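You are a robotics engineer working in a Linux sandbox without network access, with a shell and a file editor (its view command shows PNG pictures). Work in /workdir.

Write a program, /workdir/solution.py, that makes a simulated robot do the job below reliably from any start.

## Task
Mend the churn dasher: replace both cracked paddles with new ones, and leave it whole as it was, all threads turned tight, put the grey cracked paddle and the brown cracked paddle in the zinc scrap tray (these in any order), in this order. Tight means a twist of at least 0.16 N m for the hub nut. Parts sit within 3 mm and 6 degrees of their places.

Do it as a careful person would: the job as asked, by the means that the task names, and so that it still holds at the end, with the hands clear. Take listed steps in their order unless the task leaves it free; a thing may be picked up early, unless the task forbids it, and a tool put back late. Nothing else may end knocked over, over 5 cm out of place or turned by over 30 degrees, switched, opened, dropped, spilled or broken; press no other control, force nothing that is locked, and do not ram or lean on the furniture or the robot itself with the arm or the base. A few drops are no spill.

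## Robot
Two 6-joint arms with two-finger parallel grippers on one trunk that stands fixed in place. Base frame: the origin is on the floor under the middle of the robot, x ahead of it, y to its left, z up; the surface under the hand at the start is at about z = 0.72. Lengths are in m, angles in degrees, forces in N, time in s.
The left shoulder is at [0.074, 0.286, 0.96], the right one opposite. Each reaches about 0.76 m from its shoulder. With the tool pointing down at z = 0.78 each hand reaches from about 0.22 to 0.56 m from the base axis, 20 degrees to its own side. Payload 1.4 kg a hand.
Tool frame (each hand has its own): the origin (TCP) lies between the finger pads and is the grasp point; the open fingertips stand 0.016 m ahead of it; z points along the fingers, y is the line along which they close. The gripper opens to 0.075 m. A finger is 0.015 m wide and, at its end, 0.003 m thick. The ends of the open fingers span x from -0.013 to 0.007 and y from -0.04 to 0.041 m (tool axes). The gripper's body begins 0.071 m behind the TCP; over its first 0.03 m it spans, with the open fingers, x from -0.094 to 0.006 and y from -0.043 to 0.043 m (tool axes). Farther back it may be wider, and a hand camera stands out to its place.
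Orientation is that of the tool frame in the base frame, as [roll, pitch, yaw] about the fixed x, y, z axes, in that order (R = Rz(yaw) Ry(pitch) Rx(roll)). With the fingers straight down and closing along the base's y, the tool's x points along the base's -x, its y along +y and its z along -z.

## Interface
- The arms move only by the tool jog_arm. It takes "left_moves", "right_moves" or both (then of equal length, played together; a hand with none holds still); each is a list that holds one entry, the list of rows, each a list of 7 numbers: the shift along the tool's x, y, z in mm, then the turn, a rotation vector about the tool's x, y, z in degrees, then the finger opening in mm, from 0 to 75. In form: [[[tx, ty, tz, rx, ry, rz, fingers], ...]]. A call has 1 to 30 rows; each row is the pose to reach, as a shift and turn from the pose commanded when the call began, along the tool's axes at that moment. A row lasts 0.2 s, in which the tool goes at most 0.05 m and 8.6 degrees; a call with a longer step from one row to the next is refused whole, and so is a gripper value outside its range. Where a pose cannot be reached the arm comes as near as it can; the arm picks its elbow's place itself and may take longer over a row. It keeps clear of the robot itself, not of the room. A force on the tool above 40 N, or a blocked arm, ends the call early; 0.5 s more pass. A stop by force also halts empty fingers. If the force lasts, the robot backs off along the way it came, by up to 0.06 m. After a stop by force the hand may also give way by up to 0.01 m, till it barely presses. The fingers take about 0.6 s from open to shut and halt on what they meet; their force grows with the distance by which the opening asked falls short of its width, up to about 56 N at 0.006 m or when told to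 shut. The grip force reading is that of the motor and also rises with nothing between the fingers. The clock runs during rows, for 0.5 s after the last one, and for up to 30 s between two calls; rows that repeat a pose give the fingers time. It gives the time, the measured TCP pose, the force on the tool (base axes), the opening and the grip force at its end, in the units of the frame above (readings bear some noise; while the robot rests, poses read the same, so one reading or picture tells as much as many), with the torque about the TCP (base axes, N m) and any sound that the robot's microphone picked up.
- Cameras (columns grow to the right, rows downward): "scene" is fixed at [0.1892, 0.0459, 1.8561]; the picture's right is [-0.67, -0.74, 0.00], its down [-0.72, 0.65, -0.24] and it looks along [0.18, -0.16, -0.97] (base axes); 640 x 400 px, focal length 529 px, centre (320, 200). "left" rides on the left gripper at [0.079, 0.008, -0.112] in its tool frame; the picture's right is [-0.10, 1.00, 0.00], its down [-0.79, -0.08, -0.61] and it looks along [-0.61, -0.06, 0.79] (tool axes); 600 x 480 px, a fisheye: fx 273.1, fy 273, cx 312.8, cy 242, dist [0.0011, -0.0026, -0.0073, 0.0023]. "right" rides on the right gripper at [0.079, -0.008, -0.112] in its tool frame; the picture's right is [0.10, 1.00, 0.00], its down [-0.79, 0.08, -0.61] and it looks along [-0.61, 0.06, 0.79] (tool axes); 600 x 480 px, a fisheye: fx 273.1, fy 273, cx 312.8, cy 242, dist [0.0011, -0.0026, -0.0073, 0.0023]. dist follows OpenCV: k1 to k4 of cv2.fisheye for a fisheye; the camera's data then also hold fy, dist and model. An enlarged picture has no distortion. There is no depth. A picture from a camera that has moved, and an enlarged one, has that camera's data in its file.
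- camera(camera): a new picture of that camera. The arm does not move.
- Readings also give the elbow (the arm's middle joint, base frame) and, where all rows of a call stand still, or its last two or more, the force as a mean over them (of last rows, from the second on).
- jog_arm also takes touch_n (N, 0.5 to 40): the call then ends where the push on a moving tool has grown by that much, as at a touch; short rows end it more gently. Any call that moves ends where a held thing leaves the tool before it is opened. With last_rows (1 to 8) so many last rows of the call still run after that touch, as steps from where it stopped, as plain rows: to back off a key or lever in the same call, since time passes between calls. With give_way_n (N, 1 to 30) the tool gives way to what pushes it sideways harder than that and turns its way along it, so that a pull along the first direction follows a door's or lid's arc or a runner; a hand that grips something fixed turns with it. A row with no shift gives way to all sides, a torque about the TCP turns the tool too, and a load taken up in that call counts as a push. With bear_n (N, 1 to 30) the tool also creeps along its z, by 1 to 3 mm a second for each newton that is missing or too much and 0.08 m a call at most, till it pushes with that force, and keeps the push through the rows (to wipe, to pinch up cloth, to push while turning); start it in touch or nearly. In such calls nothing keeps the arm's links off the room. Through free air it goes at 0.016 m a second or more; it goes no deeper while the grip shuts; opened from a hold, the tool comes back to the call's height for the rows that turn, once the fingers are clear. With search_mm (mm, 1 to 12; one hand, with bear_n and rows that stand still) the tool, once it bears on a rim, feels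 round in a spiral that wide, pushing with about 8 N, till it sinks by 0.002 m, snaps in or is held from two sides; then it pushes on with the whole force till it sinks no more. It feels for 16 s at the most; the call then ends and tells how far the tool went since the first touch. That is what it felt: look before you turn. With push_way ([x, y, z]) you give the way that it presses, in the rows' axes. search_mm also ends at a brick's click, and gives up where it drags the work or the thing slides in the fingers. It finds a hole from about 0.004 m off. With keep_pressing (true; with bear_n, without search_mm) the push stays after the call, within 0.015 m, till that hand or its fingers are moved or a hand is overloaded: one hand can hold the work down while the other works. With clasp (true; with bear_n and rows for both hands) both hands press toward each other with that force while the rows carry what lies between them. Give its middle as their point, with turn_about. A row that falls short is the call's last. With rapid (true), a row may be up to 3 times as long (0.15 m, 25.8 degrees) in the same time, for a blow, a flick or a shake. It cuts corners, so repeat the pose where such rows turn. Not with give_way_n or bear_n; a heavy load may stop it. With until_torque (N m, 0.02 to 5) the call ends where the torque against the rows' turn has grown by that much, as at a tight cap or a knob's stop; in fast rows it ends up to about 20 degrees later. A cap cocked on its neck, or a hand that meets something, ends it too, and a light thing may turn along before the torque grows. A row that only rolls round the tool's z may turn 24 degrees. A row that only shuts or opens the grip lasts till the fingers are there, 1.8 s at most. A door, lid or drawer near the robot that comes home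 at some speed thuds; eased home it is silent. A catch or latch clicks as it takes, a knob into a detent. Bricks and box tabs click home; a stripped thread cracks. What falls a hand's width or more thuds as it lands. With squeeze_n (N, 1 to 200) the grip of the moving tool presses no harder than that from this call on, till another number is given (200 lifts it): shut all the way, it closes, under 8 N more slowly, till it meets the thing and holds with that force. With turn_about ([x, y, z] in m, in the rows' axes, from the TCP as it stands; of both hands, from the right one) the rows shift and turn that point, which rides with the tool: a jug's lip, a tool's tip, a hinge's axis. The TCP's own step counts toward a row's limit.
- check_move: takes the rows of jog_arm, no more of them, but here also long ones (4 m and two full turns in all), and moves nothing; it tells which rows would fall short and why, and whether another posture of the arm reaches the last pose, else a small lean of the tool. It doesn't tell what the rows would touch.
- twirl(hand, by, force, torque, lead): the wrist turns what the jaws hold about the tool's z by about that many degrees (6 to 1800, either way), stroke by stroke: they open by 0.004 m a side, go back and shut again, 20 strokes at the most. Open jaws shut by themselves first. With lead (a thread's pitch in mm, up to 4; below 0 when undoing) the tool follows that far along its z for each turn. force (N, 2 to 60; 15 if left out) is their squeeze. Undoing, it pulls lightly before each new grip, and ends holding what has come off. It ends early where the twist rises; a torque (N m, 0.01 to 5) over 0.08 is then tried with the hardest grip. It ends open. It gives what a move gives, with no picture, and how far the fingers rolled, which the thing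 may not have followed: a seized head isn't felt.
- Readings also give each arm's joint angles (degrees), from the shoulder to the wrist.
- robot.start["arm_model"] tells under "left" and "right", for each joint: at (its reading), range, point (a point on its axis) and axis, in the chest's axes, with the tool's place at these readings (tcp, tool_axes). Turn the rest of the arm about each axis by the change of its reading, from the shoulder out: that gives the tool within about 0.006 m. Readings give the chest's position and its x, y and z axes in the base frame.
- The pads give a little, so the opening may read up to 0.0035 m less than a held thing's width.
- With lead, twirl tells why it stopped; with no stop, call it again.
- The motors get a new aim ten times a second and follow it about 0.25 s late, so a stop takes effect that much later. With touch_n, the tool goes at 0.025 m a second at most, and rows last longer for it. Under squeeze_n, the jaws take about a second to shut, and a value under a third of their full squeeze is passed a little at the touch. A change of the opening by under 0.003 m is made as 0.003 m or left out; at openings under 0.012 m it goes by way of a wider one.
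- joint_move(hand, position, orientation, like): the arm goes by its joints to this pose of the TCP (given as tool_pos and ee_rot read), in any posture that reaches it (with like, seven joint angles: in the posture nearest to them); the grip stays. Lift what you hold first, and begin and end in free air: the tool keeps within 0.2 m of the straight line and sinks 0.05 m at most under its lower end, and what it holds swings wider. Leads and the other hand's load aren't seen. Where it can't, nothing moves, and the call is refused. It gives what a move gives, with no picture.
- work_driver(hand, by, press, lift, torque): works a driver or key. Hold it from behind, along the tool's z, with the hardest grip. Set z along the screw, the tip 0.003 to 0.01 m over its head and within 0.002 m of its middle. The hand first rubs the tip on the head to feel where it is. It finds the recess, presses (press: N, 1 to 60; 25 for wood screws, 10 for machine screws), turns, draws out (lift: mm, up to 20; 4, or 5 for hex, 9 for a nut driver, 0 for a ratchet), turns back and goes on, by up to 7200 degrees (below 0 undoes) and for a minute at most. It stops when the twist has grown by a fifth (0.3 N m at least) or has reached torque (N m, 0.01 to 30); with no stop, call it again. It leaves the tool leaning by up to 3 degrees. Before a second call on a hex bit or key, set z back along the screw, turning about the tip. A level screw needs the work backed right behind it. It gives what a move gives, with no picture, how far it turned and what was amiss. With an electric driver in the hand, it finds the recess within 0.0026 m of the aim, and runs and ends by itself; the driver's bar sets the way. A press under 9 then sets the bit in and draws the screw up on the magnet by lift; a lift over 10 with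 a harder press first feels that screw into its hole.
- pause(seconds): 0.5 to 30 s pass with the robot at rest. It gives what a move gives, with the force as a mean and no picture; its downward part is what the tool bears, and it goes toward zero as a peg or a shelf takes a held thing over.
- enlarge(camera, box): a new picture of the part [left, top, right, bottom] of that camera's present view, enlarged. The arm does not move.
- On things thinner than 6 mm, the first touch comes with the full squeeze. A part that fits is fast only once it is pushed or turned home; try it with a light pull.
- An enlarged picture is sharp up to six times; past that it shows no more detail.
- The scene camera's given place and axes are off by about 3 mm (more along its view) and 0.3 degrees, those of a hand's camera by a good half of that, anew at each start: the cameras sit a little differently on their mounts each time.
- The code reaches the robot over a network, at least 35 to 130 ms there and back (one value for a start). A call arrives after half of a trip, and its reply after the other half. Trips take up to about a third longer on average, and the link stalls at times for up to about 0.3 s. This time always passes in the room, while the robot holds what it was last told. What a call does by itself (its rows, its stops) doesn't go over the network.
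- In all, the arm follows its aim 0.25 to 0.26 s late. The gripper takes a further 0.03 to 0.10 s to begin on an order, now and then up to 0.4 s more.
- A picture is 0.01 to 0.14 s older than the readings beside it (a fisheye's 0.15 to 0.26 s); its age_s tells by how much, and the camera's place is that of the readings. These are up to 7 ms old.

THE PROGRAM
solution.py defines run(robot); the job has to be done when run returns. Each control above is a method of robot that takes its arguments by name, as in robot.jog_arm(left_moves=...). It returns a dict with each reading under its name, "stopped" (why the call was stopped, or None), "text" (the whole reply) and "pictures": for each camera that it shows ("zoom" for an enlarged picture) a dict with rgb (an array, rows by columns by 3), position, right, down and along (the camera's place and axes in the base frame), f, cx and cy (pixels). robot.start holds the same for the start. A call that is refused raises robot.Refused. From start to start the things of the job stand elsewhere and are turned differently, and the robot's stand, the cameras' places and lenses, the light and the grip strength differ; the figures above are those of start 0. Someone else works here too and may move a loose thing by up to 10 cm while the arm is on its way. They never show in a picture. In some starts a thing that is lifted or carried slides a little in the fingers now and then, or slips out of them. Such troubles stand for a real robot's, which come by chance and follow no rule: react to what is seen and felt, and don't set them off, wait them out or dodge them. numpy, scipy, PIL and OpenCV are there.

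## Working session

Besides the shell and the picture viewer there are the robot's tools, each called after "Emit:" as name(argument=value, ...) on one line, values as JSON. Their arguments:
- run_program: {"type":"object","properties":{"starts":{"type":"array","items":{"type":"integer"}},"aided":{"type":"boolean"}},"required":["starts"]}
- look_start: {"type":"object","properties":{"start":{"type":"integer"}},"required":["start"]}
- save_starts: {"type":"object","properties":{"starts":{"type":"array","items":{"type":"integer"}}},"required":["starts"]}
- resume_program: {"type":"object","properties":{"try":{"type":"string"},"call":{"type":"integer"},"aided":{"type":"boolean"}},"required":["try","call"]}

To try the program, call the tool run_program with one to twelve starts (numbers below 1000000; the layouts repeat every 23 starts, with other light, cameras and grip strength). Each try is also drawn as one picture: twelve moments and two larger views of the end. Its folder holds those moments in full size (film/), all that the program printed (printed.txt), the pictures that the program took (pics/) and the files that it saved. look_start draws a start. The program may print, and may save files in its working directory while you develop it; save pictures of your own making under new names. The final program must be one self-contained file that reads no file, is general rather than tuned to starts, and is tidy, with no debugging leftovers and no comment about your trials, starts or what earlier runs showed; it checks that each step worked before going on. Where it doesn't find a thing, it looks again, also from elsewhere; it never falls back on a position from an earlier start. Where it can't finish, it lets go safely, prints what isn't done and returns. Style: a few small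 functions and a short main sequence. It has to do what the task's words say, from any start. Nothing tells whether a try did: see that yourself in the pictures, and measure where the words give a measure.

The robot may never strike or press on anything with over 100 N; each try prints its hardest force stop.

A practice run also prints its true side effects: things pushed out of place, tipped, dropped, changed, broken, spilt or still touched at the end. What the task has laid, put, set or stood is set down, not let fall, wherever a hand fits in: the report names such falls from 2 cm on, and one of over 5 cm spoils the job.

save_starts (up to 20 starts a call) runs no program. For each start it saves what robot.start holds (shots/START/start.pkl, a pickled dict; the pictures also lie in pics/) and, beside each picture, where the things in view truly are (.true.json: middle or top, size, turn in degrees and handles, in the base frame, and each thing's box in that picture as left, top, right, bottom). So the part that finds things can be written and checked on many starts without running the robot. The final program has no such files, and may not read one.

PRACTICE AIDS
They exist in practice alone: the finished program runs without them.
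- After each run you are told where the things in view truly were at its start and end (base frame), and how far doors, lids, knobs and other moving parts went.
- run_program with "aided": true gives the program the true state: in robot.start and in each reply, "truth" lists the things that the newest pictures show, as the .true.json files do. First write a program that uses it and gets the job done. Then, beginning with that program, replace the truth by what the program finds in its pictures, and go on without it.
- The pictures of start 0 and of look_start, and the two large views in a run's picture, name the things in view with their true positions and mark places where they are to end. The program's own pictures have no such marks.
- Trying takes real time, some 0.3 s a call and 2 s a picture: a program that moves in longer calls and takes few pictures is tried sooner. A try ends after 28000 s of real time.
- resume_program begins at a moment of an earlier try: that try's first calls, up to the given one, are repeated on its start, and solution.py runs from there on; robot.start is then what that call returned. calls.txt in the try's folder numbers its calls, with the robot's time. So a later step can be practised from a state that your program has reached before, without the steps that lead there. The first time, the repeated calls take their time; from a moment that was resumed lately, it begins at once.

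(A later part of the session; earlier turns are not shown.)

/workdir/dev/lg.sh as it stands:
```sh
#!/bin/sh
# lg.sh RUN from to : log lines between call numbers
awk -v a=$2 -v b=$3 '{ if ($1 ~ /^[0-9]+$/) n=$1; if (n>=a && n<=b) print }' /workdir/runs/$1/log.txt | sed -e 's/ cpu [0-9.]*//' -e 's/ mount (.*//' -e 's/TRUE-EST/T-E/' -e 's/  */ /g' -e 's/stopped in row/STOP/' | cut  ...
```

```bash
cd /workdir/dev; export OMP_NUM_THREADS=1; (timeout 400 python3 rp.py 020_start206 > /dev/null &  timeout 100 python3 rp.py 020_start51 >/dev/null; wait); sh lg.sh 020_start206 20 135 200
```

```text
22 40.9 r travel<overlook<study<pick_out_cra 5 [508.7 -131.6 926.9|-179.9 15.3 151.2] err (1.4 -0.8 -1.4|-0.2 -0.2 -0.2) q [38.] F [-7. -4. -3.] Mz 0.01 op 75.0 
 LOOK dasher #24 [0.63 0.36 0.34] n850 d(1.2 -2.5 0.1|-0.4 -0.3 -0.0) off [-0.3 1.2 0. 1.5 -2. 0.2]
25 45.4 r travel<overlook<study<pick_out_cra 9 [502.8 -132.8 925.0|179.2 14.2 -108.4] err (-3.4 -1.4 -3.3|-0.5 1.0 0.4) q [38.] F [ 1. 1. -0.] Mz -0.06 op 75.0 
 LOOK dasher #27 [0.66 0.31 0.3 ] n833 d(-0.1 1.8 -0.2|0.4 0.2 -0.0) off [-0.2 1.2 0. 1.4 -1.8 0.3]
===== take_off_nut at call 27
28 49.5 r travel<reach_nut<unscrew<take_off_ 5 [502.2 -133.0 942.9|-179.8 12.1 -158.5] err (1.1 -0.5 1.3|-0.3 -0.2 -0.1) q [33.] F [2. 0. 2.] Mz 0.05 op 60.0 
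 LOOK dasher #30 [0.65 0.36 0.35] n873 d(0.8 -0.5 0.3|-0.2 -0.2 0.1) off [-0.3 1.2 -0.1 1.6 -1.9 0.3]
 GAUGE hub nut #31 [0.48 0.23 0.19] n112 d(0.5 0.1 -1.1|-0.0 0.8 -0.1) => -1.1 
32 52.9 r move<descend<reach_nut<unscrew<tak 3 [503.9 -131.5 912.7|-179.9 11.6 -158.9] err (-1.0 -0.5 -4.6|-0.1 0.4 -0.4) q [39.] F [2. 0. 1.] Mz 0.02 op 60.0 
33 53.6 r move<descend<reach_nut<unscrew<tak 1 [503.0 -130.9 915.4|179.9 11.5 -158.4] err (-1.9 0.0 -1.9|-0.1 0.5 0.2) q [39.] F [3. 0. 0.] Mz -0.02 op 60.0 
34 54.6 r move<descend<reach_nut<unscrew<tak 2 [505.8 -132.1 901.6|180.0 12.0 -158.4] err (0.9 -1.1 2.4|0.1 0.0 0.1) q [42.] F [-1. 0. -0.] Mz -0.01 op 60.0 
35 55.3 r move<descend<reach_nut<unscrew<tak 1 [505.7 -130.9 901.0|-179.9 12.0 -158.6] err (0.8 0.0 1.8|-0.0 -0.0 -0.2) q [42.] F [3. 1. 0.] Mz 0.02 op 60.0 
36 56.5 r move<descend<reach_nut<unscrew<tak 3 [504.0 -131.9 880.7|180.0 12.2 -158.7] err (-0.9 -0.9 -0.6|0.1 -0.1 -0.2) q [48.] F [-4. -2. -2.] Mz -0.03 op 60.0 
37 57.8 r stroke<unscrew<take_off_nut 4 [507.0 -129.3 884.2|179.5 12.8 146.6] err (2.0 0.4 2.9|0.0 -0.8 0.2) q [45.] F [-6. -2. -1.] Mz 0.05 op 60.0 
38 60.5 r stroke<unscrew<take_off_nut 7 [505.1 -126.5 883.1|179.5 13.1 -103.7] err (-0.9 5.4 1.4|1.2 0.3 -0.1) q [44.] F [-6. -1. 1.] Mz -0.10 op 29.6 
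39 63.3 r stroke<unscrew<take_off_nut 7 [507.0 -128.8 884.1|179.6 12.7 146.5] err (2.0 0.9 2.4|-0.0 -0.7 0.0) q [44.] F [3. 2. 0.] Mz 0.04 op 59.7 
40 65.6 r stroke<unscrew<take_off_nut 7 [504.5 -129.0 884.5|179.4 12.7 -103.8] err (-1.4 2.8 2.5|0.9 0.5 -0.2) q [44.] F [-1. -0. 3.] Mz -0.13 op 29.6 
41 68.0 r stroke<unscrew<take_off_nut 7 [506.1 -129.0 885.3|179.5 12.6 146.6] err (1.1 0.7 3.3|0.1 -0.7 0.2) q [45.] F [-4. -2. -1.] Mz 0.04 op 60.5 
42 70.3 r stroke<unscrew<take_off_nut 7 [504.4 -128.3 884.2|179.5 12.8 -103.7] err (-1.5 3.5 1.8|0.9 0.4 -0.1) q [44.] F [-4. -1. 0.] Mz -0.08 op 29.6 
43 73.1 r stroke<unscrew<take_off_nut 7 [510.0 -127.4 887.3|178.9 13.3 146.5] err (5.0 2.3 4.9|0.2 -1.6 0.2) q [44.] F [-5. -3. -0.] Mz 0.02 op 59.5 
44 73.9 r move<stroke<unscrew<take_off_nut 1 [505.3 -129.4 881.6|180.0 12.2 146.4] err (0.3 0.3 -0.8|-0.1 -0.1 -0.1) q [45.] F [0. 0. 0.] Mz 0.01 op 59.5 
45 76.2 r stroke<unscrew<take_off_nut 7 [504.0 -131.5 879.4|179.4 11.7 -103.9] err (-1.9 0.4 -3.4|-0.1 0.7 -0.3) q [44.] F [ 0. 0. -1.] Mz -0.09 op 29.9 
46 78.6 r stroke<unscrew<take_off_nut 7 [507.2 -129.9 885.0|179.6 12.6 146.4] err (2.2 -0.2 2.2|0.1 -0.6 0.0) q [44.] F [-6. -3. -2.] Mz 0.02 op 59.8 
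47 81.2 r stroke<unscrew<take_off_nut 7 [504.2 -127.9 885.6|179.7 12.7 -103.8] err (-1.7 4.0 2.4|0.8 0.2 -0.2) q [44.] F [-3. -0. 0.] Mz -0.12 op 29.6 
48 83.5 r stroke<unscrew<take_off_nut 7 [509.2 -128.5 888.4|179.0 13.1 146.5] err (4.2 1.1 5.2|0.3 -1.3 0.2) q [44.] F [-7. -2. -1.] Mz 0.07 op 59.7 
49 84.2 r move<stroke<unscrew<take_off_nut 1 [503.9 -129.5 883.7|180.0 11.8 146.6] err (-1.2 0.1 0.5|0.2 0.2 0.1) q [45.] F [3. 1. 1.] Mz 0.02 op 59.7 
50 86.8 r stroke<unscrew<take_off_nut 7 [503.5 -132.5 883.1|179.5 11.6 -103.7] err (-2.4 -0.7 -0.4|-0.2 0.6 -0.1) q [44.] F [-0. 1. 1.] Mz -0.06 op 29.9 
51 89.2 r stroke<unscrew<take_off_nut 7 [507.0 -128.9 885.7|179.4 12.8 146.6] err (2.0 0.8 2.1|0.1 -0.9 0.2) q [45.] F [-2. -1. 0.] Mz 0.07 op 59.8 
52 91.5 r stroke<unscrew<take_off_nut 7 [504.2 -128.5 885.1|179.7 12.4 -103.8] err (-1.7 3.4 1.2|0.5 0.3 -0.2) q [44.] F [-7. -2. -0.] Mz -0.07 op 29.8 
53 94.3 r stroke<unscrew<take_off_nut 7 [507.0 -128.8 887.4|179.4 12.7 146.4] err (2.0 0.8 3.4|0.2 -0.8 -0.0) q [44.] F [-5. -2. -0.] Mz 0.02 op 59.7 
54 95.1 r move<stroke<unscrew<take_off_nut 1 [507.2 -128.6 887.4|179.4 12.7 146.4] err (2.1 1.0 3.4|0.1 -0.8 -0.0) q [44.] F [-5. -2. -1.] Mz 0.06 op 59.7 
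55 97.7 r stroke<unscrew<take_off_nut 7 [504.3 -127.9 887.2|179.3 12.5 -103.5] err (-1.6 4.0 2.9|0.7 0.7 0.1) q [43.] F [1. 0. 2.] Mz -0.08 op 29.6 
56 100.1 r stroke<unscrew<take_off_nut 7 [508.0 -128.3 886.2|179.6 12.5 146.5] err (2.9 1.3 1.9|0.1 -0.6 0.0) q [43.] F [-0. -0. 0.] Mz 0.07 op 59.7 
57 102.4 r stroke<unscrew<take_off_nut 7 [504.2 -127.6 886.1|179.2 12.5 -103.6] err (-1.8 4.2 1.4|0.7 0.8 0.1) q [43.] F [-8. -2. 0.] Mz -0.09 op 29.6 
58 105.6 r stroke<unscrew<take_off_nut 7 [506.6 -128.6 885.9|179.6 12.6 146.5] err (1.6 1.1 1.2|0.0 -0.6 0.0) q [44.] F [ 1. 0. -0.] Mz 0.08 op 59.7 
59 108.2 r stroke<unscrew<take_off_nut 7 [504.2 -128.5 885.7|179.5 12.6 -103.7] err (-1.7 3.4 0.6|0.7 0.4 -0.1) q [44.] F [-5. -2. 0.] Mz -0.07 op 29.8 
60 111.4 r stroke<unscrew<take_off_nut 7 [507.6 -128.0 887.9|179.5 12.6 146.3] err (2.6 1.6 2.8|0.1 -0.7 -0.1) q [43.] F [2. 2. 2.] Mz 0.03 op 59.7 
61 112.3 r move<stroke<unscrew<take_off_nut 1 [501.1 -131.3 880.7|-179.1 11.7 146.9] err (-3.9 -1.7 -4.4|-0.5 0.8 0.2) q [45.] F [-5. -1. -1.] Mz -0.01 op 59.7 
62 114.9 r stroke<unscrew<take_off_nut 7 [503.0 -132.8 880.9|179.1 11.0 -103.7] err (-2.9 -1.0 -4.6|-0.7 1.2 -0.1) q [43.] F [-8. -2. -4.] Mz -0.04 op 29.9 
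63 117.2 r stroke<unscrew<take_off_nut 7 [506.2 -128.3 886.5|179.6 12.2 146.6] err (1.2 1.4 1.0|0.3 -0.3 0.1) q [44.] F [-6. -3. -2.] Mz 0.07 op 59.8 
64 119.9 r stroke<unscrew<take_off_nut 7 [504.4 -129.7 886.6|179.5 12.4 -104.1] err (-1.5 2.1 0.8|0.6 0.4 -0.5) q [44.] F [-7. -3. 1.] Mz -0.09 op 29.8 
65 123.1 r stroke<unscrew<take_off_nut 7 [507.1 -128.8 888.2|179.6 12.7 146.4] err (2.1 0.8 2.3|-0.0 -0.7 -0.1) q [44.] F [ 0. -0. 1.] Mz 0.03 op 59.8 
66 125.6 r stroke<unscrew<take_off_nut 7 [504.7 -128.4 887.7|179.5 12.8 -103.9] err (-1.2 3.5 1.5|0.9 0.4 -0.3) q [43.] F [-7. -2. 0.] Mz -0.09 op 29.6 
67 128.6 r stroke<unscrew<take_off_nut 7 [508.6 -130.4 889.4|179.3 12.6 146.3] err (3.6 -0.8 3.2|0.3 -0.8 -0.1) q [43.] F [-7. -2. -1.] Mz 0.02 op 59.7 
68 129.5 r move<stroke<unscrew<take_off_nut 1 [503.3 -131.9 883.8|-179.4 11.8 146.4] err (-1.7 -2.2 -2.5|-0.3 0.6 -0.2) q [44.] F [-6. -3. -1.] Mz 0.05 op 59.7 
69 132.0 r stroke<unscrew<take_off_nut 7 [504.1 -130.9 884.5|179.5 11.8 -103.6] err (-1.8 1.0 -2.1|-0.1 0.6 -0.0) q [43.] F [-5. -1. -2.] Mz -0.07 op 29.9 
70 134.8 r stroke<unscrew<take_off_nut 7 [509.7 -127.1 890.5|179.2 13.0 146.4] err (4.6 2.5 3.9|0.2 -1.2 0.0) q [43.] F [-6. -2. -1.] Mz 0.02 op 59.8 
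71 135.6 r move<stroke<unscrew<take_off_nut 1 [502.8 -129.1 884.3|-179.8 11.6 146.6] err (-2.2 0.5 -2.3|0.1 0.5 0.0) q [44.] F [4. 2. 1.] Mz -0.01 op 59.8 
72 138.1 r stroke<unscrew<take_off_nut 7 [503.7 -133.9 884.4|179.5 11.1 -103.8] err (-2.2 -2.0 -2.6|-0.7 0.7 -0.2) q [43.] F [-8. -3. -3.] Mz -0.10 op 29.9 
73 140.6 r stroke<unscrew<take_off_nut 7 [508.5 -127.5 891.2|179.4 12.8 146.5] err (3.4 2.1 4.2|0.1 -0.9 0.1) q [43.] F [3. 2. 1.] Mz 0.02 op 59.8 
74 141.3 r move<stroke<unscrew<take_off_nut 1 [506.0 -129.4 888.4|179.8 12.2 146.4] err (1.0 0.2 1.4|0.1 -0.2 -0.0) q [43.] F [0. 1. 2.] Mz 0.05 op 59.8 
75 143.9 r stroke<unscrew<take_off_nut 7 [504.6 -130.5 886.5|179.6 12.0 -103.7] err (-1.3 1.3 -0.9|0.1 0.5 -0.2) q [43.] F [1. 0. 1.] Mz -0.12 op 29.8 
76 146.2 r stroke<unscrew<take_off_nut 7 [508.6 -127.8 892.8|179.2 12.9 146.5] err (3.5 1.9 5.4|0.2 -1.1 0.1) q [43.] F [-0. 1. -0.] Mz 0.03 op 59.8 
77 147.0 r move<stroke<unscrew<take_off_nut 1 [504.6 -129.1 886.9|-179.8 12.1 146.6] err (-0.4 0.5 -0.5|-0.2 0.1 0.1) q [43.] F [-5. -2. -0.] Mz 0.00 op 59.8 
78 149.6 r stroke<unscrew<take_off_nut 7 [503.6 -131.6 886.3|179.6 11.6 -103.9] err (-2.4 0.3 -1.4|-0.3 0.5 -0.3) q [43.] F [-8. -4. -2.] Mz -0.08 op 29.8 
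79 152.0 r stroke<unscrew<take_off_nut 7 [508.6 -128.6 891.6|179.3 12.9 146.6] err (3.6 1.0 3.9|0.1 -1.0 0.2) q [43.] F [ 0. -0. -1.] Mz 0.02 op 59.8 
80 152.9 r move<stroke<unscrew<take_off_nut 1 [503.3 -130.9 885.2|-179.7 11.8 146.5] err (-1.7 -1.3 -2.5|-0.1 0.4 -0.1) q [44.] F [-7. -2. -1.] Mz -0.02 op 59.8 
81 155.4 r stroke<unscrew<take_off_nut 7 [503.7 -131.0 885.0|179.3 11.4 -103.6] err (-2.2 0.9 -3.1|-0.4 0.8 0.0) q [43.] F [-8. -3. -2.] Mz -0.07 op 29.9 
82 157.8 r stroke<unscrew<take_off_nut 7 [508.9 -128.2 893.8|179.3 12.9 146.4] err (3.8 1.5 5.7|0.1 -1.1 0.0) q [42.] F [-6. -3. -2.] Mz 0.04 op 59.8 
83 158.7 r move<stroke<unscrew<take_off_nut 1 [505.4 -129.9 888.3|179.8 12.1 146.4] err (0.3 -0.3 0.1|0.2 -0.1 -0.1) q [44.] F [4. 1. 2.] Mz 0.00 op 59.8 
84 161.2 r stroke<unscrew<take_off_nut 7 [503.8 -129.8 888.6|179.5 11.5 -103.8] err (-2.1 2.0 0.1|-0.3 0.7 -0.2) q [42.] F [1. 0. 0.] Mz -0.07 op 29.8 
85 164.0 r stroke<unscrew<take_off_nut 7 [508.7 -127.7 892.8|179.2 13.0 146.7] err (3.7 1.9 4.3|0.2 -1.2 0.4) q [43.] F [-6. -3. -2.] Mz 0.04 op 59.8 
86 164.7 r move<stroke<unscrew<take_off_nut 1 [505.3 -128.6 888.6|179.7 12.2 146.3] err (0.3 1.0 0.1|0.2 -0.3 -0.1) q [44.] F [-1. 0. 1.] Mz 0.01 op 59.8 
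87 167.3 r stroke<unscrew<take_off_nut 7 [503.6 -131.8 888.3|179.5 11.5 -103.7] err (-2.3 0.1 -0.6|-0.3 0.6 -0.1) q [43.] F [-1. -0. 2.] Mz -0.09 op 29.8 
88 169.8 r stroke<unscrew<take_off_nut 7 [508.8 -129.1 893.6|179.6 12.6 146.4] err (3.8 0.5 4.7|0.1 -0.7 -0.1) q [42.] F [-7. -4. -2.] Mz 0.02 op 59.8 
89 170.6 r move<stroke<unscrew<take_off_nut 1 [506.6 -130.8 888.3|179.9 12.2 146.4] err (1.5 -1.2 -0.6|0.0 -0.2 -0.1) q [43.] F [8. 3. 1.] Mz 0.03 op 59.8 
90 172.9 r stroke<unscrew<take_off_nut 7 [504.3 -128.6 893.0|179.7 11.9 -103.3] err (-1.6 3.3 3.7|0.1 0.4 0.2) q [42.] F [-8. -2. -1.] Mz -0.02 op 29.8 
91 176.2 r stroke<unscrew<take_off_nut 7 [509.2 -128.2 895.7|179.3 12.9 146.6] err (4.2 1.5 6.4|0.1 -1.0 0.2) q [42.] F [-2. -1. -2.] Mz 0.02 op 59.8 
92 176.9 r move<stroke<unscrew<take_off_nut 1 [506.2 -128.5 891.0|179.8 12.3 146.7] err (1.2 1.1 1.7|0.0 -0.2 0.2) q [42.] F [-3. -1. 0.] Mz 0.00 op 59.8 
93 179.1 r stroke<unscrew<take_off_nut 7 [512.4 -119.9 890.1|-179.7 14.6 -129.7] err (6.5 11.9 0.4|2.3 -1.4 -26.3) q [44.] F [-1. 0. -1.] Mz -0.04 op 26.9 STOP 7 (right hand): the held thing left the 
94 180.3 r fingers<stroke<unscrew<take_off_nu 1 [513.9 -118.9 890.1|-179.8 15.1 -129.8] err (8.0 13.0 0.5|2.8 -1.5 -26.3) q [44.] F [2. 0. 0.] Mz 0.02 op 74.6 
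95 181.5 r back_off<stroke<unscrew<take_off_n 3 [514.2 -118.5 919.9|-179.6 15.4 -129.7] err (0.3 0.4 -0.3|0.1 -0.3 -0.0) q [37.] F [-3. -2. -0.] Mz 0.02 op 74.6 
96 182.6 r back_off<stroke<unscrew<take_off_n 3 [511.0 -122.8 949.6|-179.6 15.1 -129.4] err (0.5 0.0 0.2|-0.2 -0.1 0.3) q [29.] F [-6. -2. -2.] Mz -0.06 op 74.6 
!!! the fingers lost the nut
97 186.6 r withdraw<travel<reach_nut<unscrew< 17 [238.1 -500.3 982.5|-179.3 -0.7 150.2] err (-1.9 -0.3 2.5|-0.3 0.9 0.2) q [83.] F [ 2. -2. 1.] Mz 0.00 op 74.6 
100 192.4 r travel<reach_nut<unscrew<take_off_ 16 [502.3 -128.5 946.2|-179.6 13.0 -158.2] err (1.2 4.0 4.3|0.0 -1.0 0.2) q [33.] F [-3. -1. -1.] Mz 0.05 op 59.7 
 LOOK dasher #102 [0.59 0.3 0.29] n874 d(-0.6 0.5 -0.6|0.1 -0.0 0.3) off [-0.2 1.2 -0. 1.5 -1.8 0.3]
 GAUGE hub nut #103 [0.49 0.48 0.46] n129 d(0.9 0.3 6.1|-0.0 0.4 -0.1) => 6.1 
104 196.1 r move<descend<reach_nut<unscrew<tak 3 [504.1 -132.6 920.1|179.9 11.5 -158.8] err (-0.4 -1.8 -3.8|-0.1 0.6 -0.4) q [37.] F [1. 2. 1.] Mz -0.02 op 59.7 
105 196.8 r move<descend<reach_nut<unscrew<tak 1 [506.7 -131.1 924.2|-179.9 12.5 -158.4] err (2.1 -0.4 0.3|0.1 -0.4 0.0) q [37.] F [-0. -1. -2.] Mz -0.03 op 59.7 
106 197.8 r move<descend<reach_nut<unscrew<tak 2 [503.5 -130.6 906.6|180.0 11.9 -158.1] err (-1.0 0.2 0.7|-0.0 0.2 0.4) q [42.] F [6. 2. 1.] Mz -0.04 op 59.7 
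107 199.0 r move<descend<reach_nut<unscrew<tak 3 [504.5 -130.4 889.5|179.8 12.2 -158.4] err (-0.1 0.4 1.6|0.2 -0.0 0.1) q [46.] F [5. 2. 1.] Mz 0.01 op 59.7 
108 200.4 r stroke<unscrew<take_off_nut 4 [509.0 -130.7 892.9|179.2 12.4 141.4] err (4.2 -1.4 5.0|0.3 -0.7 0.0) q [42.] F [3. 2. 1.] Mz 0.06 op 59.7 
109 201.2 r move<stroke<unscrew<take_off_nut 1 [503.1 -131.5 884.4|-179.5 11.7 141.5] err (-1.7 -2.1 -3.5|-0.2 0.6 -0.1) q [44.] F [3. 0. 2.] Mz 0.03 op 59.7 
110 204.0 r stroke<unscrew<take_off_nut 8 [512.0 -114.1 891.8|-179.4 15.3 -111.8] err (6.3 17.6 3.4|3.0 -1.3 -13.5) q [43.] F [1. 0. 0.] Mz 0.09 op 25.3 STOP 9 (right hand): the held thing left the to
111 205.1 r fingers<stroke<unscrew<take_off_nu 1 [511.0 -115.4 889.7|-179.4 15.0 -111.7] err (5.4 16.3 1.4|2.7 -1.3 -13.4) q [44.] F [-0. 0. 0.] Mz -0.01 op 75.0 
112 206.3 r back_off<stroke<unscrew<take_off_n 3 [508.9 -116.2 917.6|-179.6 14.8 -111.8] err (-2.1 -0.8 -2.2|-0.1 0.3 -0.0) q [37.] F [-6. -2. -2.] Mz 0.02 op 75.0 
113 207.4 r back_off<stroke<unscrew<take_off_n 3 [507.8 -119.8 948.1|-179.4 14.9 -111.8] err (-1.1 0.4 -1.0|-0.1 0.1 -0.0) q [29.] F [-6. -3. -3.] Mz -0.05 op 75.0 
!!! the fingers lost the nut
114 211.5 r withdraw<travel<reach_nut<unscrew< 17 [238.2 -500.4 985.5|-178.8 0.1 149.9] err (-1.8 -0.4 5.5|-1.1 0.5 -0.1) q [83.] F [ 2. -0. 1.] Mz 0.00 op 75.0 
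117 217.2 r travel<reach_nut<unscrew<take_off_ 16 [502.7 -131.2 945.2|-179.7 13.0 -158.4] err (2.1 1.1 3.9|0.1 -0.9 -0.0) q [34.] F [-2. -0. 0.] Mz 0.04 op 59.8 
 LOOK dasher #119 [0.64 0.35 0.34] n844 d(0.1 -0.2 0.4|-0.1 0.1 0.7) off [-0.3 1.2 -0. 1.5 -1.7 0.3]
 GAUGE hub nut #120 [0.47 0.46 0.45] n129 d(0.9 0.2 5.7|-0.1 0.4 -0.1) => 5.7 
121 221.2 r move<descend<reach_nut<unscrew<tak 3 [503.2 -130.1 925.2|179.9 11.7 -158.6] err (-1.8 0.9 1.3|-0.0 0.3 -0.1) q [36.] F [0. 1. 2.] Mz -0.02 op 59.8 
122 221.9 r move<descend<reach_nut<unscrew<tak 1 [503.9 -132.3 918.6|-179.9 11.5 -158.3] err (-1.1 -1.4 -5.4|-0.3 0.5 0.2) q [38.] F [4. 1. 1.] Mz -0.03 op 59.8 
123 222.9 r move<descend<reach_nut<unscrew<tak 2 [503.7 -132.0 905.8|180.0 11.4 -158.6] err (-1.3 -1.0 -0.1|-0.1 0.6 -0.1) q [41.] F [ 0. 1. -0.] Mz -0.01 op 59.8 
124 223.8 r move<descend<reach_nut<unscrew<tak 2 [505.6 -131.4 890.1|179.9 11.7 -158.6] err (0.6 -0.5 2.1|0.0 0.3 -0.1) q [44.] F [4. 2. 2.] Mz -0.02 op 59.8 
125 224.6 r move<descend<reach_nut<unscrew<tak 1 [505.3 -131.3 887.5|179.9 12.0 -158.6] err (0.3 -0.4 -0.5|0.1 0.0 -0.1) q [46.] F [5. 2. 0.] Mz 0.01 op 59.8 
126 226.1 r stroke<unscrew<take_off_nut 4 [509.7 -129.8 893.4|179.1 13.0 146.3] err (4.5 -0.1 5.5|0.2 -1.3 0.0) q [43.] F [-4. -1. -0.] Mz 0.06 op 59.8 
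127 227.0 r move<stroke<unscrew<take_off_nut 1 [502.7 -130.6 886.6|-179.7 11.7 146.7] err (-2.5 -0.9 -1.4|-0.0 0.5 0.1) q [44.] F [ 1. 0. -0.] Mz -0.01 op 59.8 
128 229.6 r stroke<unscrew<take_off_nut 7 [504.9 -129.9 888.9|179.5 12.0 -104.0] err (-1.1 1.9 0.6|0.2 0.5 -0.4) q [42.] F [1. 1. 2.] Mz -0.08 op 30.3 
129 231.9 r stroke<unscrew<take_off_nut 7 [508.6 -128.4 893.5|179.4 13.0 146.6] err (3.5 1.2 5.2|-0.0 -1.1 0.2) q [43.] F [-5. -2. -1.] Mz 0.04 op 60.2 
130 232.7 r move<stroke<unscrew<take_off_nut 1 [505.6 -129.2 889.8|179.9 12.2 146.3] err (0.5 0.4 1.5|-0.0 -0.2 -0.1) q [43.] F [-4. -0. 0.] Mz 0.02 op 60.2 
131 235.2 r stroke<unscrew<take_off_nut 7 [510.0 -119.0 893.4|-179.6 14.4 -111.6] err (4.0 12.9 4.7|2.2 -1.1 -8.2) q [43.] F [ 0. 1. -0.] Mz -0.02 op 26.5 STOP 8 (right hand): the held thing left the 
132 236.4 r fingers<stroke<unscrew<take_off_nu 1 [510.2 -117.3 893.4|-179.7 14.7 -111.7] err (4.2 14.6 4.7|2.5 -1.1 -8.2) q [43.] F [-2. -1. -1.] Mz 0.00 op 74.6 
133 237.7 r back_off<stroke<unscrew<take_off_n 3 [510.4 -117.4 923.8|-179.6 14.7 -111.6] err (0.1 -0.2 0.4|0.0 -0.0 0.0) q [35.] F [-8. -3. -2.] Mz 0.00 op 74.6 
134 238.9 r back_off<stroke<unscrew<take_off_n 3 [508.2 -122.2 953.2|-179.7 14.5 -111.7] err (-0.1 -0.3 0.4|-0.2 0.1 -0.1) q [26.] F [-8. -3. -3.] Mz -0.02 op 74.6 
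!!! the fingers lost the nut
135 243.0 r withdraw<travel<reach_nut<unscrew< 17 [235.8 -502.1 983.1|-179.0 0.1 149.7] err (-4.2 -2.1 3.1|-0.9 0.4 -0.3) q [84.] F [-1. 1. -1.] Mz 0.05 op 74.6 
```

```bash
cd /workdir/dev; sh lg.sh 020_start51 78 112 200
```

```text
78 164.5 r release<set_down<take_off_nut 1 [303.2 -280.9 749.9|179.4 11.7 -90.0] err (-0.0 0.1 0.4|-0.0 0.0 -0.0) q [128.] F [1. 0. 5.] Mz 0.04 op 30.9 
79 165.5 r fingers<release<set_down<take_off_ 1 [301.9 -281.0 749.4|179.4 11.7 -90.2] err (-1.3 -0.0 -0.1|-0.0 0.0 -0.2) q [128.] F [ 0. -0. 1.] Mz 0.04 op 59.8 
80 166.7 r back_off<release<set_down<take_off 3 [305.4 -281.2 782.6|-180.0 11.9 -90.3] err (3.5 -0.2 3.2|0.3 -0.6 -0.2) q [126.] F [-0. 0. -2.] Mz -0.01 op 59.8 
81 167.8 r back_off<release<set_down<take_off 3 [304.9 -285.5 813.3|-179.5 11.6 -90.2] err (2.8 -0.4 4.3|-0.1 -1.1 -0.3) q [124.] F [-1. 0. -2.] Mz -0.03 op 59.8 
 LOOK hub nut #83 [0.57] n130 d(0.3 -0.8 -0.7|-0.7 0.4 -1.0) 
===== take_out 0 at call 83
84 176.9 r travel<pick<take_out 9 [462.0 -273.1 900.5|-179.9 29.9 -135.3] err (-0.8 -1.6 3.0|-0.1 0.0 -0.3) q [90.] F [1. 0. 2.] Mz 0.00 op 35.7 
 LOOK dasher #86 [0.63 0.29 0.25] n833 d(0.4 1.5 -1.7|0.4 0.2 0.1) off [-0. 1.5 -0.3 -0.3 -1.3 -4.7]
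 LOOK grey paddle #87 [0.68 0.67 0.52] n249 d(-0.1 -0.3 0.5|0.1 0.1 0.2) 
88 181.1 r move<descend<pick<take_out 4 [471.5 -262.0 876.5|-180.0 30.3 -134.3] err (-0.1 1.4 0.9|0.1 -0.2 0.1) q [91.] F [ 0. -0. 2.] Mz -0.01 op 35.7 
89 182.2 r move<descend<pick<take_out 3 [471.5 -262.2 857.8|179.8 30.2 -134.5] err (-0.1 1.1 0.2|0.1 0.1 0.0) q [93.] F [-2. 0. 1.] Mz -0.03 op 35.7 
90 183.2 r move<descend<pick<take_out 2 [471.6 -262.4 839.5|179.8 30.2 -134.6] err (-0.1 0.9 -0.1|0.0 0.1 -0.1) q [95.] F [ 0. -1. 2.] Mz -0.02 op 35.7 
91 184.2 r fingers<pick<take_out 1 [471.4 -262.7 839.3|179.8 30.2 -134.7] err (-0.3 0.6 -0.3|0.0 0.1 -0.2) q [95.] F [-0. 1. 2.] Mz 0.00 op 8.0 
92 187.2 r pick<take_out 12 [472.0 -263.9 949.5|179.8 30.2 -134.7] err (0.7 -1.2 0.2|0.1 -0.0 -0.1) q [79.] F [ 0. 1. -2.] Mz -0.02 op 8.0 
 INSPECT grey paddle #94 [0.6 0.51 0.48] n193 d(0.1 -0.1 0.1|-0.1 0.1 0.1) 
!!! a part slipped out of the right hand
95 191.4 r travel<set_down<take_out 10 [488.3 -379.2 911.3|177.5 37.6 152.8] err (11.6 3.7 65.7|-1.8 -7.6 4.2) q [96.] F [0. 0. 2.] Mz 0.13 op 0.0 STOP 8 (right hand): the held thing left the tool; th
96 194.0 r withdraw<travel<overlook<outlooks< 10 [238.5 -501.3 980.4|-180.0 0.2 149.7] err (-1.5 -1.3 0.4|-0.1 -0.2 -0.3) q [83.] F [-0. -0. -2.] Mz -0.05 op 0.0 
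99 198.8 r travel<overlook<outlooks<find 10 [498.2 -381.9 922.9|179.9 15.3 -177.2] err (2.4 -0.1 2.9|0.1 -0.3 -0.1) q [57.] F [ 0. -1. 0.] Mz -0.02 op 74.5 
105 209.8 r withdraw<outlooks<find 10 [238.1 -502.1 981.6|-179.7 0.2 150.3] err (-1.9 -2.1 1.6|-0.3 -0.0 0.3) q [83.] F [ 3. -2. 1.] Mz -0.04 op 74.5 
110 225.5 r travel<overlook<outlooks<find 10 [497.6 -380.8 920.1|-179.7 15.1 -127.0] err (1.8 1.0 0.1|-0.1 -0.3 0.0) q [53.] F [-4. 0. -2.] Mz -0.04 op 74.5 
```

```bash
cd /workdir/runs; for d in 015_start* 018_start*; do [ -f $d/log.txt ] || continue; echo "== $d $(grep -m1 'GAUGE hub nut' $d/log.txt | sed 's/.*=> //; s/cpu.*//') strokes: $(grep -c 'r stroke<unscrew.* op [23]\|l stroke<unscrew.* op [23]' $d/log.txt)"; grep -E ' [rl] stroke<unscrew' $d/log.txt | grep -E 'op (2|3)' | tail -4 | sed -e 's/  */ /g' -e 's/stroke<unscrew<take_off_nut//' | cut -c1-150; done
```

```text
== 015_start40 -1.3   strokes: 22
72 178.1 r  8 [554.2 -330.8 890.1|-179.9 18.1 -122.8] err (0.6 0.5 1.3|0.1 0.2 0.2) q [36.] F [-9. 1. -0.] Mz -0.08 op 30.6 
74 184.2 r  8 [554.3 -330.3 890.3|-179.9 18.1 -122.8] err (0.7 1.0 1.1|0.1 0.2 0.2) q [36.] F [-8. 1. -2.] Mz -0.05 op 29.9 
76 190.7 r  8 [554.3 -330.3 891.2|-179.8 18.0 -123.1] err (0.7 1.0 1.5|-0.0 0.2 -0.2) q [36.] F [-8. 1. 0.] Mz -0.06 op 31.0 
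78 196.5 r  8 [554.3 -329.7 901.5|180.0 18.1 -123.0] err (0.7 1.5 0.8|0.2 0.3 0.1) q [33.] F [-8. 1. -1.] Mz -0.05 op 30.6 
== 015_start41 -1.4   strokes: 18
67 149.6 r  9 [505.4 -276.0 888.7|-179.7 12.9 -101.3] err (0.8 4.5 -0.1|0.8 -0.5 0.6) q [54.] F [-5. -0. 1.] Mz -0.02 op 29.9 
69 155.3 r  9 [505.3 -277.1 889.9|-179.5 12.3 -101.3] err (0.6 3.3 0.6|0.2 -0.5 0.6) q [54.] F [-2. 0. -0.] Mz -0.04 op 30.6 
71 161.1 r  9 [505.5 -277.8 890.6|-179.7 12.3 -101.3] err (0.8 2.7 0.8|0.3 -0.3 0.7) q [54.] F [-6. -0. -0.] Mz -0.05 op 30.8 
74 168.4 r  9 [505.2 -280.4 901.5|-179.5 11.8 -101.3] err (0.5 0.1 0.6|-0.3 -0.4 0.6) q [52.] F [ 0. -1. 0.] Mz -0.04 op 30.8 
== 015_start42 -1.2   strokes: 15
58 142.8 r  11 [456.6 -179.7 888.0|-179.8 13.0 -73.2] err (0.7 1.7 -0.5|1.0 0.1 -0.5) q [69.] F [-0. -1. 1.] Mz -0.11 op 29.9 
60 149.2 r  11 [456.9 -180.6 888.9|-179.8 12.2 -72.7] err (0.9 0.9 -0.2|0.2 -0.1 0.0) q [69.] F [-2. 0. -1.] Mz -0.02 op 29.9 
62 155.8 r  11 [456.6 -180.6 889.7|-179.8 12.5 -72.7] err (0.6 0.8 -0.0|0.5 -0.0 0.0) q [69.] F [-2. -1. 0.] Mz -0.04 op 29.9 
64 162.3 r  11 [456.1 -181.2 899.8|180.0 11.8 -72.7] err (0.2 0.2 -1.0|-0.2 0.0 0.1) q [67.] F [-4. -1. -1.] Mz -0.09 op 29.9 
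== 015_start43 -1.0   strokes: 29
86 192.0 r  6 [504.4 -129.9 889.4|-179.9 12.0 -114.0] err (0.7 0.9 0.1|-0.0 0.0 0.2) q [39.] F [-7. -2. -2.] Mz -0.10 op 31.0 
88 196.7 r  6 [503.6 -130.1 890.0|179.9 11.9 -114.2] err (-0.1 0.7 0.3|-0.1 0.2 -0.0) q [39.] F [-3. -1. 0.] Mz -0.05 op 30.1 
90 202.2 r  6 [503.6 -131.0 890.2|-180.0 12.0 -114.1] err (-0.2 -0.2 0.3|-0.0 0.1 0.0) q [40.] F [-2. -1. -1.] Mz -0.12 op 31.0 
92 206.7 r  6 [506.0 -129.7 902.9|-179.6 12.4 -114.0] err (2.2 1.1 1.9|0.2 -0.4 0.1) q [36.] F [1. 1. 0.] Mz -0.06 op 29.8 
== 015_start44 -1.3   strokes: 15
58 142.7 r  11 [455.4 -179.7 888.1|179.8 12.3 -72.7] err (-0.7 2.3 -0.3|0.2 0.4 -0.2) q [67.] F [-6. -2. -2.] Mz -0.08 op 30.7 
60 149.1 r  11 [455.7 -179.9 889.1|180.0 12.1 -72.5] err (-0.5 2.1 0.1|0.1 0.1 0.0) q [67.] F [-4. -2. 1.] Mz -0.07 op 30.3 
62 155.7 r  11 [455.4 -180.1 889.7|179.6 11.9 -72.6] err (-0.8 1.9 0.1|-0.2 0.4 0.0) q [66.] F [-5. -1. 1.] Mz -0.04 op 30.3 
64 162.3 r  11 [457.8 -179.8 900.7|-179.9 12.1 -72.2] err (1.7 2.1 0.1|0.2 -0.0 0.3) q [64.] F [ 2. 0. -0.] Mz -0.07 op 30.3 
== 015_start46 -1.2   strokes: 17
62 148.0 r  10 [505.8 -230.1 888.8|-179.8 12.1 -91.1] err (0.8 0.6 0.0|0.0 -0.1 -0.0) q [53.] F [-2. 0. 1.] Mz -0.07 op 30.9 
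64 154.3 r  10 [505.9 -229.9 889.5|-180.0 11.9 -91.0] err (0.9 0.8 0.2|-0.1 -0.0 0.2) q [53.] F [-4. -2. -1.] Mz -0.06 op 30.0 
66 161.3 r  10 [505.8 -230.1 891.0|-179.7 11.8 -90.8] err (0.8 0.6 1.1|-0.2 -0.3 0.3) q [53.] F [-1. -1. -1.] Mz -0.05 op 30.9 
68 167.3 r  10 [504.4 -227.8 900.3|-179.9 12.4 -90.6] err (-0.6 2.8 -0.5|0.4 -0.0 0.5) q [51.] F [-0. -0. -0.] Mz -0.05 op 30.2 
== 015_start47 -1.3   strokes: 15
58 142.1 r  11 [455.7 -329.8 888.5|179.9 12.3 -94.3] err (0.0 1.0 -0.1|0.4 0.1 -0.4) q [73.] F [-7. 0. 0.] Mz -0.11 op 29.7 
60 149.1 r  11 [455.9 -330.7 888.3|180.0 12.2 -93.8] err (0.2 0.1 -0.9|0.3 0.1 0.1) q [73.] F [-0. 1. 0.] Mz -0.02 op 29.9 
62 155.3 r  11 [456.1 -330.1 888.8|-179.9 11.8 -93.7] err (0.5 0.7 -1.1|-0.1 -0.0 0.1) q [73.] F [ 1. -1. 1.] Mz -0.05 op 29.9 
64 161.8 r  11 [455.9 -329.0 898.7|180.0 11.8 -93.4] err (0.3 1.8 -2.2|-0.1 0.1 0.4) q [71.] F [-4. 1. -1.] Mz -0.05 op 29.9 
== 015_start48 -1.3   strokes: 15
58 148.1 r  11 [506.2 -330.0 889.2|-180.0 12.3 -94.2] err (0.3 1.2 0.7|0.3 -0.0 -0.6) q [57.] F [-4. -0. -0.] Mz -0.11 op 29.9 
60 155.3 r  11 [505.8 -328.4 889.7|179.6 11.9 -93.5] err (-0.1 2.7 0.6|-0.1 0.4 0.2) q [56.] F [-6. 0. -0.] Mz -0.02 op 30.0 
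62 162.1 r  11 [505.7 -329.1 890.5|-179.9 12.0 -93.4] err (-0.2 2.0 0.8|0.0 -0.0 0.2) q [57.] F [-2. -1. 1.] Mz -0.07 op 29.9 
64 168.5 r  11 [505.8 -331.5 901.1|179.6 11.6 -93.7] err (-0.1 -0.4 0.4|-0.3 0.5 0.0) q [54.] F [-7. 0. -3.] Mz -0.06 op 29.7 
== 015_start51 -1.1   strokes: 16
61 143.7 r  10 [504.7 -229.4 890.0|-179.9 12.7 -91.1] err (-0.0 1.8 1.6|0.7 0.0 -0.2) q [53.] F [-1. -0. 2.] Mz -0.08 op 30.7 
63 149.7 r  10 [504.7 -229.4 890.9|-179.8 12.5 -91.0] err (0.0 1.7 2.0|0.5 -0.1 -0.1) q [53.] F [-0. -0. -0.] Mz -0.07 op 30.7 
65 155.8 r  10 [504.5 -229.9 890.7|-179.7 12.2 -90.9] err (-0.2 1.3 1.2|0.2 -0.1 0.1) q [53.] F [-2. -0. -0.] Mz -0.04 op 30.0 
67 161.9 r  10 [505.2 -230.9 901.7|-179.4 12.2 -90.7] err (0.5 0.2 1.2|0.1 -0.4 0.1) q [52.] F [-3. -0. -1.] Mz -0.04 op 30.9 
== 015_start52 -1.3   strokes: 17
65 148.7 r  10 [504.8 -277.9 889.6|-179.9 12.7 -96.8] err (0.2 3.6 0.7|0.7 -0.1 0.7) q [54.] F [-2. 0. 0.] Mz -0.01 op 30.9 
67 154.8 r  10 [505.2 -279.3 889.2|179.9 12.4 -97.4] err (0.7 2.1 -0.3|0.4 0.1 0.2) q [53.] F [0. 0. 2.] Mz -0.06 op 30.0 
69 160.7 r  10 [504.4 -278.4 890.5|-179.9 12.3 -97.4] err (-0.1 3.1 0.5|0.4 -0.1 0.1) q [54.] F [-5. -0. 1.] Mz -0.02 op 30.9 
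71 166.6 r  10 [506.1 -279.0 900.1|-179.8 12.1 -97.0] err (1.6 2.5 -0.9|0.1 -0.1 0.5) q [51.] F [-6. -0. -2.] Mz -0.04 op 30.6 
== 015_start54 -1.2   strokes: 17
63 151.4 r  10 [504.7 -230.4 889.6|179.6 12.7 -91.8] err (-0.0 1.6 0.7|0.7 0.4 -0.3) q [52.] F [2. 1. 1.] Mz -0.08 op 30.7 
65 157.5 r  10 [504.4 -229.5 889.3|179.8 13.0 -91.7] err (-0.3 2.5 -0.2|1.0 0.3 -0.2) q [53.] F [-2. -0. 0.] Mz -0.04 op 30.4 
67 163.6 r  10 [504.6 -229.8 890.0|-180.0 12.8 -91.5] err (-0.1 2.2 -0.0|0.8 -0.0 -0.1) q [53.] F [-1. 0. 1.] Mz -0.05 op 30.7 
69 170.2 r  10 [505.2 -231.8 900.6|-180.0 12.1 -91.4] err (0.5 0.3 -0.4|0.1 0.0 0.0) q [50.] F [-7. -1. -1.] Mz -0.05 op 30.4 
== 015_start59 -1.3   strokes: 30
92 190.7 r  6 [505.6 -132.0 890.0|-179.5 12.0 -114.3] err (0.3 0.5 0.6|-0.2 -0.6 0.1) q [41.] F [0. 1. 0.] Mz -0.07 op 30.2 
95 196.0 r  6 [505.5 -133.2 890.3|179.9 11.8 -114.6] err (0.2 -0.6 0.5|-0.2 0.1 -0.1) q [39.] F [-6. -2. -1.] Mz -0.04 op 31.1 
97 200.4 r  6 [506.0 -130.9 892.1|-179.6 12.2 -114.4] err (0.7 1.6 2.0|-0.0 -0.5 -0.0) q [40.] F [2. 1. 1.] Mz -0.08 op 30.2 
100 205.9 r  6 [508.0 -130.5 903.2|-179.5 12.7 -114.2] err (2.7 2.0 2.1|0.4 -0.8 0.2) q [37.] F [2. 0. 1.] Mz -0.06 op 31.1 
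== 018_start100 -1.4   strokes: 18
66 150.5 r  9 [504.9 -229.4 889.6|179.7 12.3 -96.5] err (-0.2 1.9 0.9|0.3 0.3 -0.1) q [52.] F [3. 0. 2.] Mz -0.06 op 29.7 
68 156.3 r  9 [504.7 -230.7 889.1|179.8 12.4 -96.4] err (-0.4 0.5 -0.1|0.4 0.1 -0.1) q [52.] F [-5. -1. 1.] Mz -0.09 op 30.0 
70 162.1 r  9 [504.4 -230.8 889.9|179.9 12.4 -96.7] err (-0.6 0.5 0.2|0.4 0.0 -0.3) q [53.] F [-3. -2. -1.] Mz -0.05 op 30.5 
72 167.9 r  9 [505.4 -230.8 900.2|-179.9 12.3 -96.5] err (0.4 0.5 -0.6|0.3 -0.1 -0.1) q [50.] F [-2. -1. -1.] Mz -0.05 op 30.8 
== 018_start101 -1.2   strokes: 20
69 143.7 r  8 [455.2 -180.5 889.4|-179.9 12.1 -98.4] err (0.9 1.3 0.6|0.1 -0.1 0.3) q [60.] F [ 0. -0. -0.] Mz -0.03 op 30.5 
71 148.9 r  8 [455.2 -181.4 890.1|-179.9 12.1 -98.7] err (0.9 0.3 0.8|0.1 -0.1 -0.0) q [60.] F [-4. -1. -1.] Mz -0.06 op 30.0 
73 154.3 r  8 [455.0 -181.4 891.2|-179.9 12.2 -98.8] err (0.7 0.3 1.5|0.2 -0.1 -0.1) q [60.] F [-6. -2. 0.] Mz -0.06 op 30.8 
75 159.5 r  8 [454.4 -181.5 901.0|179.8 12.1 -98.7] err (0.1 0.3 0.3|0.1 0.2 0.1) q [57.] F [-1. -1. -0.] Mz -0.05 op 29.7 
== 018_start102 -1.4   strokes: 15
58 132.8 r  11 [455.7 -181.5 888.8|-180.0 12.1 -73.4] err (-0.2 -0.3 0.2|0.1 0.1 -0.5) q [71.] F [-2. -1. -0.] Mz -0.08 op 30.0 
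60 139.1 r  11 [456.1 -181.2 889.1|179.8 11.9 -73.0] err (0.2 -0.0 -0.2|-0.1 0.2 -0.0) q [71.] F [-1. 0. -0.] Mz -0.04 op 30.0 
62 145.5 r  11 [455.7 -180.2 889.1|179.9 11.8 -72.8] err (-0.2 1.0 -0.7|-0.2 0.1 0.1) q [71.] F [-3. -2. -0.] Mz -0.05 op 30.0 
64 152.0 r  11 [457.0 -177.6 900.7|-179.6 12.1 -72.8] err (1.1 3.5 -0.2|0.2 -0.3 0.1) q [69.] F [-2. -0. -1.] Mz -0.03 op 30.0 
== 018_start103 -1.0   strokes: 24
77 177.6 r  9 [553.5 -283.0 890.3|180.0 24.6 -122.5] err (0.8 -2.3 2.1|0.6 -0.2 -0.3) q [38.] F [-7. 1. -0.] Mz -0.03 op 30.1 
79 183.1 r  9 [553.7 -281.9 891.0|-179.5 24.6 -122.2] err (1.0 -1.3 2.5|0.4 -0.6 -0.1) q [39.] F [-4. 1. -0.] Mz -0.06 op 30.1 
81 188.6 r  9 [553.5 -282.5 891.4|-179.8 24.4 -122.4] err (0.8 -1.9 2.5|0.3 -0.3 -0.2) q [38.] F [ 3. -0. 0.] Mz 0.00 op 30.1 
83 194.0 r  9 [551.2 -284.5 902.2|-179.8 23.8 -122.6] err (-1.5 -3.8 2.3|-0.1 0.0 -0.4) q [36.] F [ 2. -1. -0.] Mz -0.08 op 29.8 
== 018_start105 -1.4   strokes: 30
93 182.3 r  6 [505.8 -132.0 892.1|-179.7 12.5 -114.5] err (1.4 0.2 2.8|0.3 -0.5 -0.1) q [41.] F [-0. -1. 1.] Mz -0.06 op 30.1 
95 186.8 r  6 [505.4 -132.9 891.8|-180.0 12.1 -114.3] err (1.1 -0.6 2.2|0.1 -0.0 0.2) q [40.] F [-6. -3. -0.] Mz -0.05 op 31.0 
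97 191.1 r  6 [505.7 -132.0 892.2|-179.5 12.5 -114.3] err (1.3 0.2 2.3|0.2 -0.7 0.1) q [41.] F [-1. -0. 2.] Mz -0.08 op 29.9 
100 196.2 r  6 [507.2 -130.1 904.5|-179.5 12.7 -114.2] err (2.8 2.2 3.6|0.5 -0.7 0.2) q [37.] F [-7. -3. -2.] Mz -0.06 op 31.0 
== 018_start107 -1.0   strokes: 22
76 161.6 r  8 [505.2 -130.2 891.2|-179.9 12.0 -98.1] err (0.7 0.6 2.2|-0.0 -0.1 0.2) q [43.] F [-8. -2. 0.] Mz -0.06 op 30.8 
78 166.7 r  8 [505.6 -130.5 891.9|-179.6 12.0 -98.5] err (1.1 0.3 2.5|-0.1 -0.3 -0.3) q [43.] F [-4. -3. 1.] Mz -0.06 op 30.2 
80 172.2 r  8 [505.4 -131.1 892.1|-179.6 11.9 -98.4] err (0.9 -0.2 2.2|-0.2 -0.3 -0.2) q [43.] F [-2. -1. 1.] Mz -0.05 op 30.5 
82 177.6 r  8 [503.5 -127.9 901.5|180.0 12.1 -98.3] err (-0.9 3.0 0.7|0.1 0.1 0.0) q [41.] F [-9. -5. -3.] Mz 0.01 op 30.8 
== 018_start111 -1.3   strokes: 15
58 135.5 r  11 [455.9 -179.0 888.5|-179.9 13.0 -73.1] err (-1.2 3.1 -0.2|1.0 0.2 -0.3) q [69.] F [-0. -1. 1.] Mz -0.08 op 29.7 
60 141.8 r  11 [456.2 -180.0 888.2|179.8 12.7 -73.2] err (-1.0 2.1 -1.1|0.6 0.5 -0.3) q [68.] F [-2. -0. -0.] Mz -0.07 op 30.0 
62 148.3 r  11 [456.3 -179.6 888.7|179.7 12.9 -73.2] err (-0.9 2.5 -1.2|0.8 0.6 -0.3) q [68.] F [-1. 0. -0.] Mz -0.10 op 29.7 
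64 154.9 r  11 [458.3 -182.7 899.0|-179.9 12.0 -73.1] err (1.2 -0.6 -1.9|0.0 -0.1 -0.2) q [66.] F [-2. -0. -1.] Mz -0.07 op 29.7 
== 018_start120 -1.1   strokes: 16
62 138.2 r  10 [505.2 -225.1 889.1|180.0 13.1 -90.8] err (0.1 5.7 0.9|1.1 0.1 0.2) q [53.] F [-1. 0. -0.] Mz -0.08 op 29.4 
64 144.1 r  10 [505.4 -227.7 890.7|179.8 12.4 -90.5] err (0.2 3.1 1.9|0.4 0.3 0.5) q [52.] F [-7. -1. -1.] Mz -0.04 op 31.0 
66 149.9 r  10 [505.1 -227.1 890.1|-179.9 12.2 -90.4] err (-0.1 3.8 0.8|0.3 -0.0 0.5) q [53.] F [-3. -0. -1.] Mz -0.03 op 29.4 
68 155.8 r  10 [506.0 -229.2 901.2|-179.8 11.8 -90.6] err (0.8 1.7 0.9|-0.1 -0.1 0.3) q [50.] F [-6. -1. -2.] Mz -0.06 op 31.0 
== 018_start122 -0.9   strokes: 29
89 181.0 r  6 [504.8 -231.8 889.9|180.0 12.1 -126.8] err (1.2 -0.8 1.0|0.0 0.1 -0.0) q [46.] F [-7. -2. -1.] Mz -0.04 op 31.0 
91 185.5 r  6 [504.8 -231.3 890.4|-179.9 12.1 -126.7] err (1.2 -0.4 1.1|-0.0 -0.0 0.1) q [46.] F [-8. -1. -1.] Mz -0.04 op 30.0 
93 190.3 r  6 [504.9 -230.9 891.0|179.9 12.2 -126.7] err (1.3 0.0 1.5|0.2 0.1 0.0) q [46.] F [ 1. 1. -0.] Mz -0.08 op 31.0 
95 195.0 r  6 [505.4 -231.7 900.7|-179.8 12.2 -126.9] err (1.8 -0.7 0.1|0.0 -0.2 -0.3) q [44.] F [ 1. -0. -1.] Mz -0.05 op 30.0 
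== 018_start129 -1.2   strokes: 24
78 161.5 r  7 [505.5 -180.3 888.7|179.8 12.3 -109.2] err (1.0 1.3 -0.3|0.3 0.1 0.7) q [44.] F [-3. -1. 0.] Mz -0.05 op 30.9 
80 166.6 r  7 [505.0 -180.8 889.5|179.9 12.3 -109.4] err (0.5 0.9 0.0|0.3 0.0 0.5) q [45.] F [-6. -0. 0.] Mz -0.04 op 30.9 
82 171.6 r  7 [505.4 -181.1 890.1|180.0 12.5 -109.5] err (0.9 0.5 0.3|0.4 -0.1 0.3) q [45.] F [-2. -0. 0.] Mz -0.03 op 30.9 
84 176.6 r  7 [503.9 -182.1 901.2|179.6 11.8 -109.7] err (-0.5 -0.5 0.4|-0.2 0.4 0.2) q [42.] F [-6. -2. -2.] Mz -0.02 op 30.9 
== 018_start135 -1.0   strokes: 29
90 183.5 r  6 [504.1 -129.8 891.8|-179.9 12.1 -114.2] err (1.2 0.3 2.7|0.1 -0.1 -0.2) q [39.] F [-3. -2. -0.] Mz -0.08 op 30.8 
92 187.9 r  6 [504.0 -130.3 892.1|180.0 12.0 -114.3] err (1.1 -0.2 2.7|0.0 0.1 -0.2) q [39.] F [-5. -2. -0.] Mz -0.06 op 30.0 
94 193.1 r  6 [503.6 -129.0 891.9|-179.5 12.2 -114.1] err (0.7 1.1 2.2|-0.0 -0.5 -0.1) q [40.] F [0. 0. 0.] Mz -0.08 op 30.8 
97 198.4 r  6 [504.8 -130.0 901.5|-179.6 12.3 -114.2] err (1.8 0.1 0.8|0.1 -0.4 -0.2) q [37.] F [ 1. -0. 0.] Mz -0.05 op 30.0 
== 018_start51 -1.0   strokes: 16
62 138.7 r  10 [504.8 -228.3 889.8|180.0 12.2 -91.4] err (0.0 2.6 1.2|0.2 0.1 -0.4) q [53.] F [-0. -0. 1.] Mz -0.06 op 30.4 
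64 144.6 r  10 [505.0 -229.6 889.1|180.0 11.9 -91.2] err (0.2 1.4 -0.1|-0.1 0.1 -0.2) q [53.] F [ 0. -0. 1.] Mz -0.05 op 30.7 
66 150.6 r  10 [504.9 -229.6 889.8|179.6 11.9 -91.0] err (0.1 1.4 0.1|-0.1 0.5 -0.0) q [52.] F [-6. -2. -2.] Mz -0.05 op 29.8 
68 156.7 r  10 [507.7 -229.5 901.2|-179.6 12.2 -90.7] err (2.9 1.4 0.4|0.2 -0.3 0.1) q [50.] F [2. 2. 0.] Mz -0.06 op 30.9 
```

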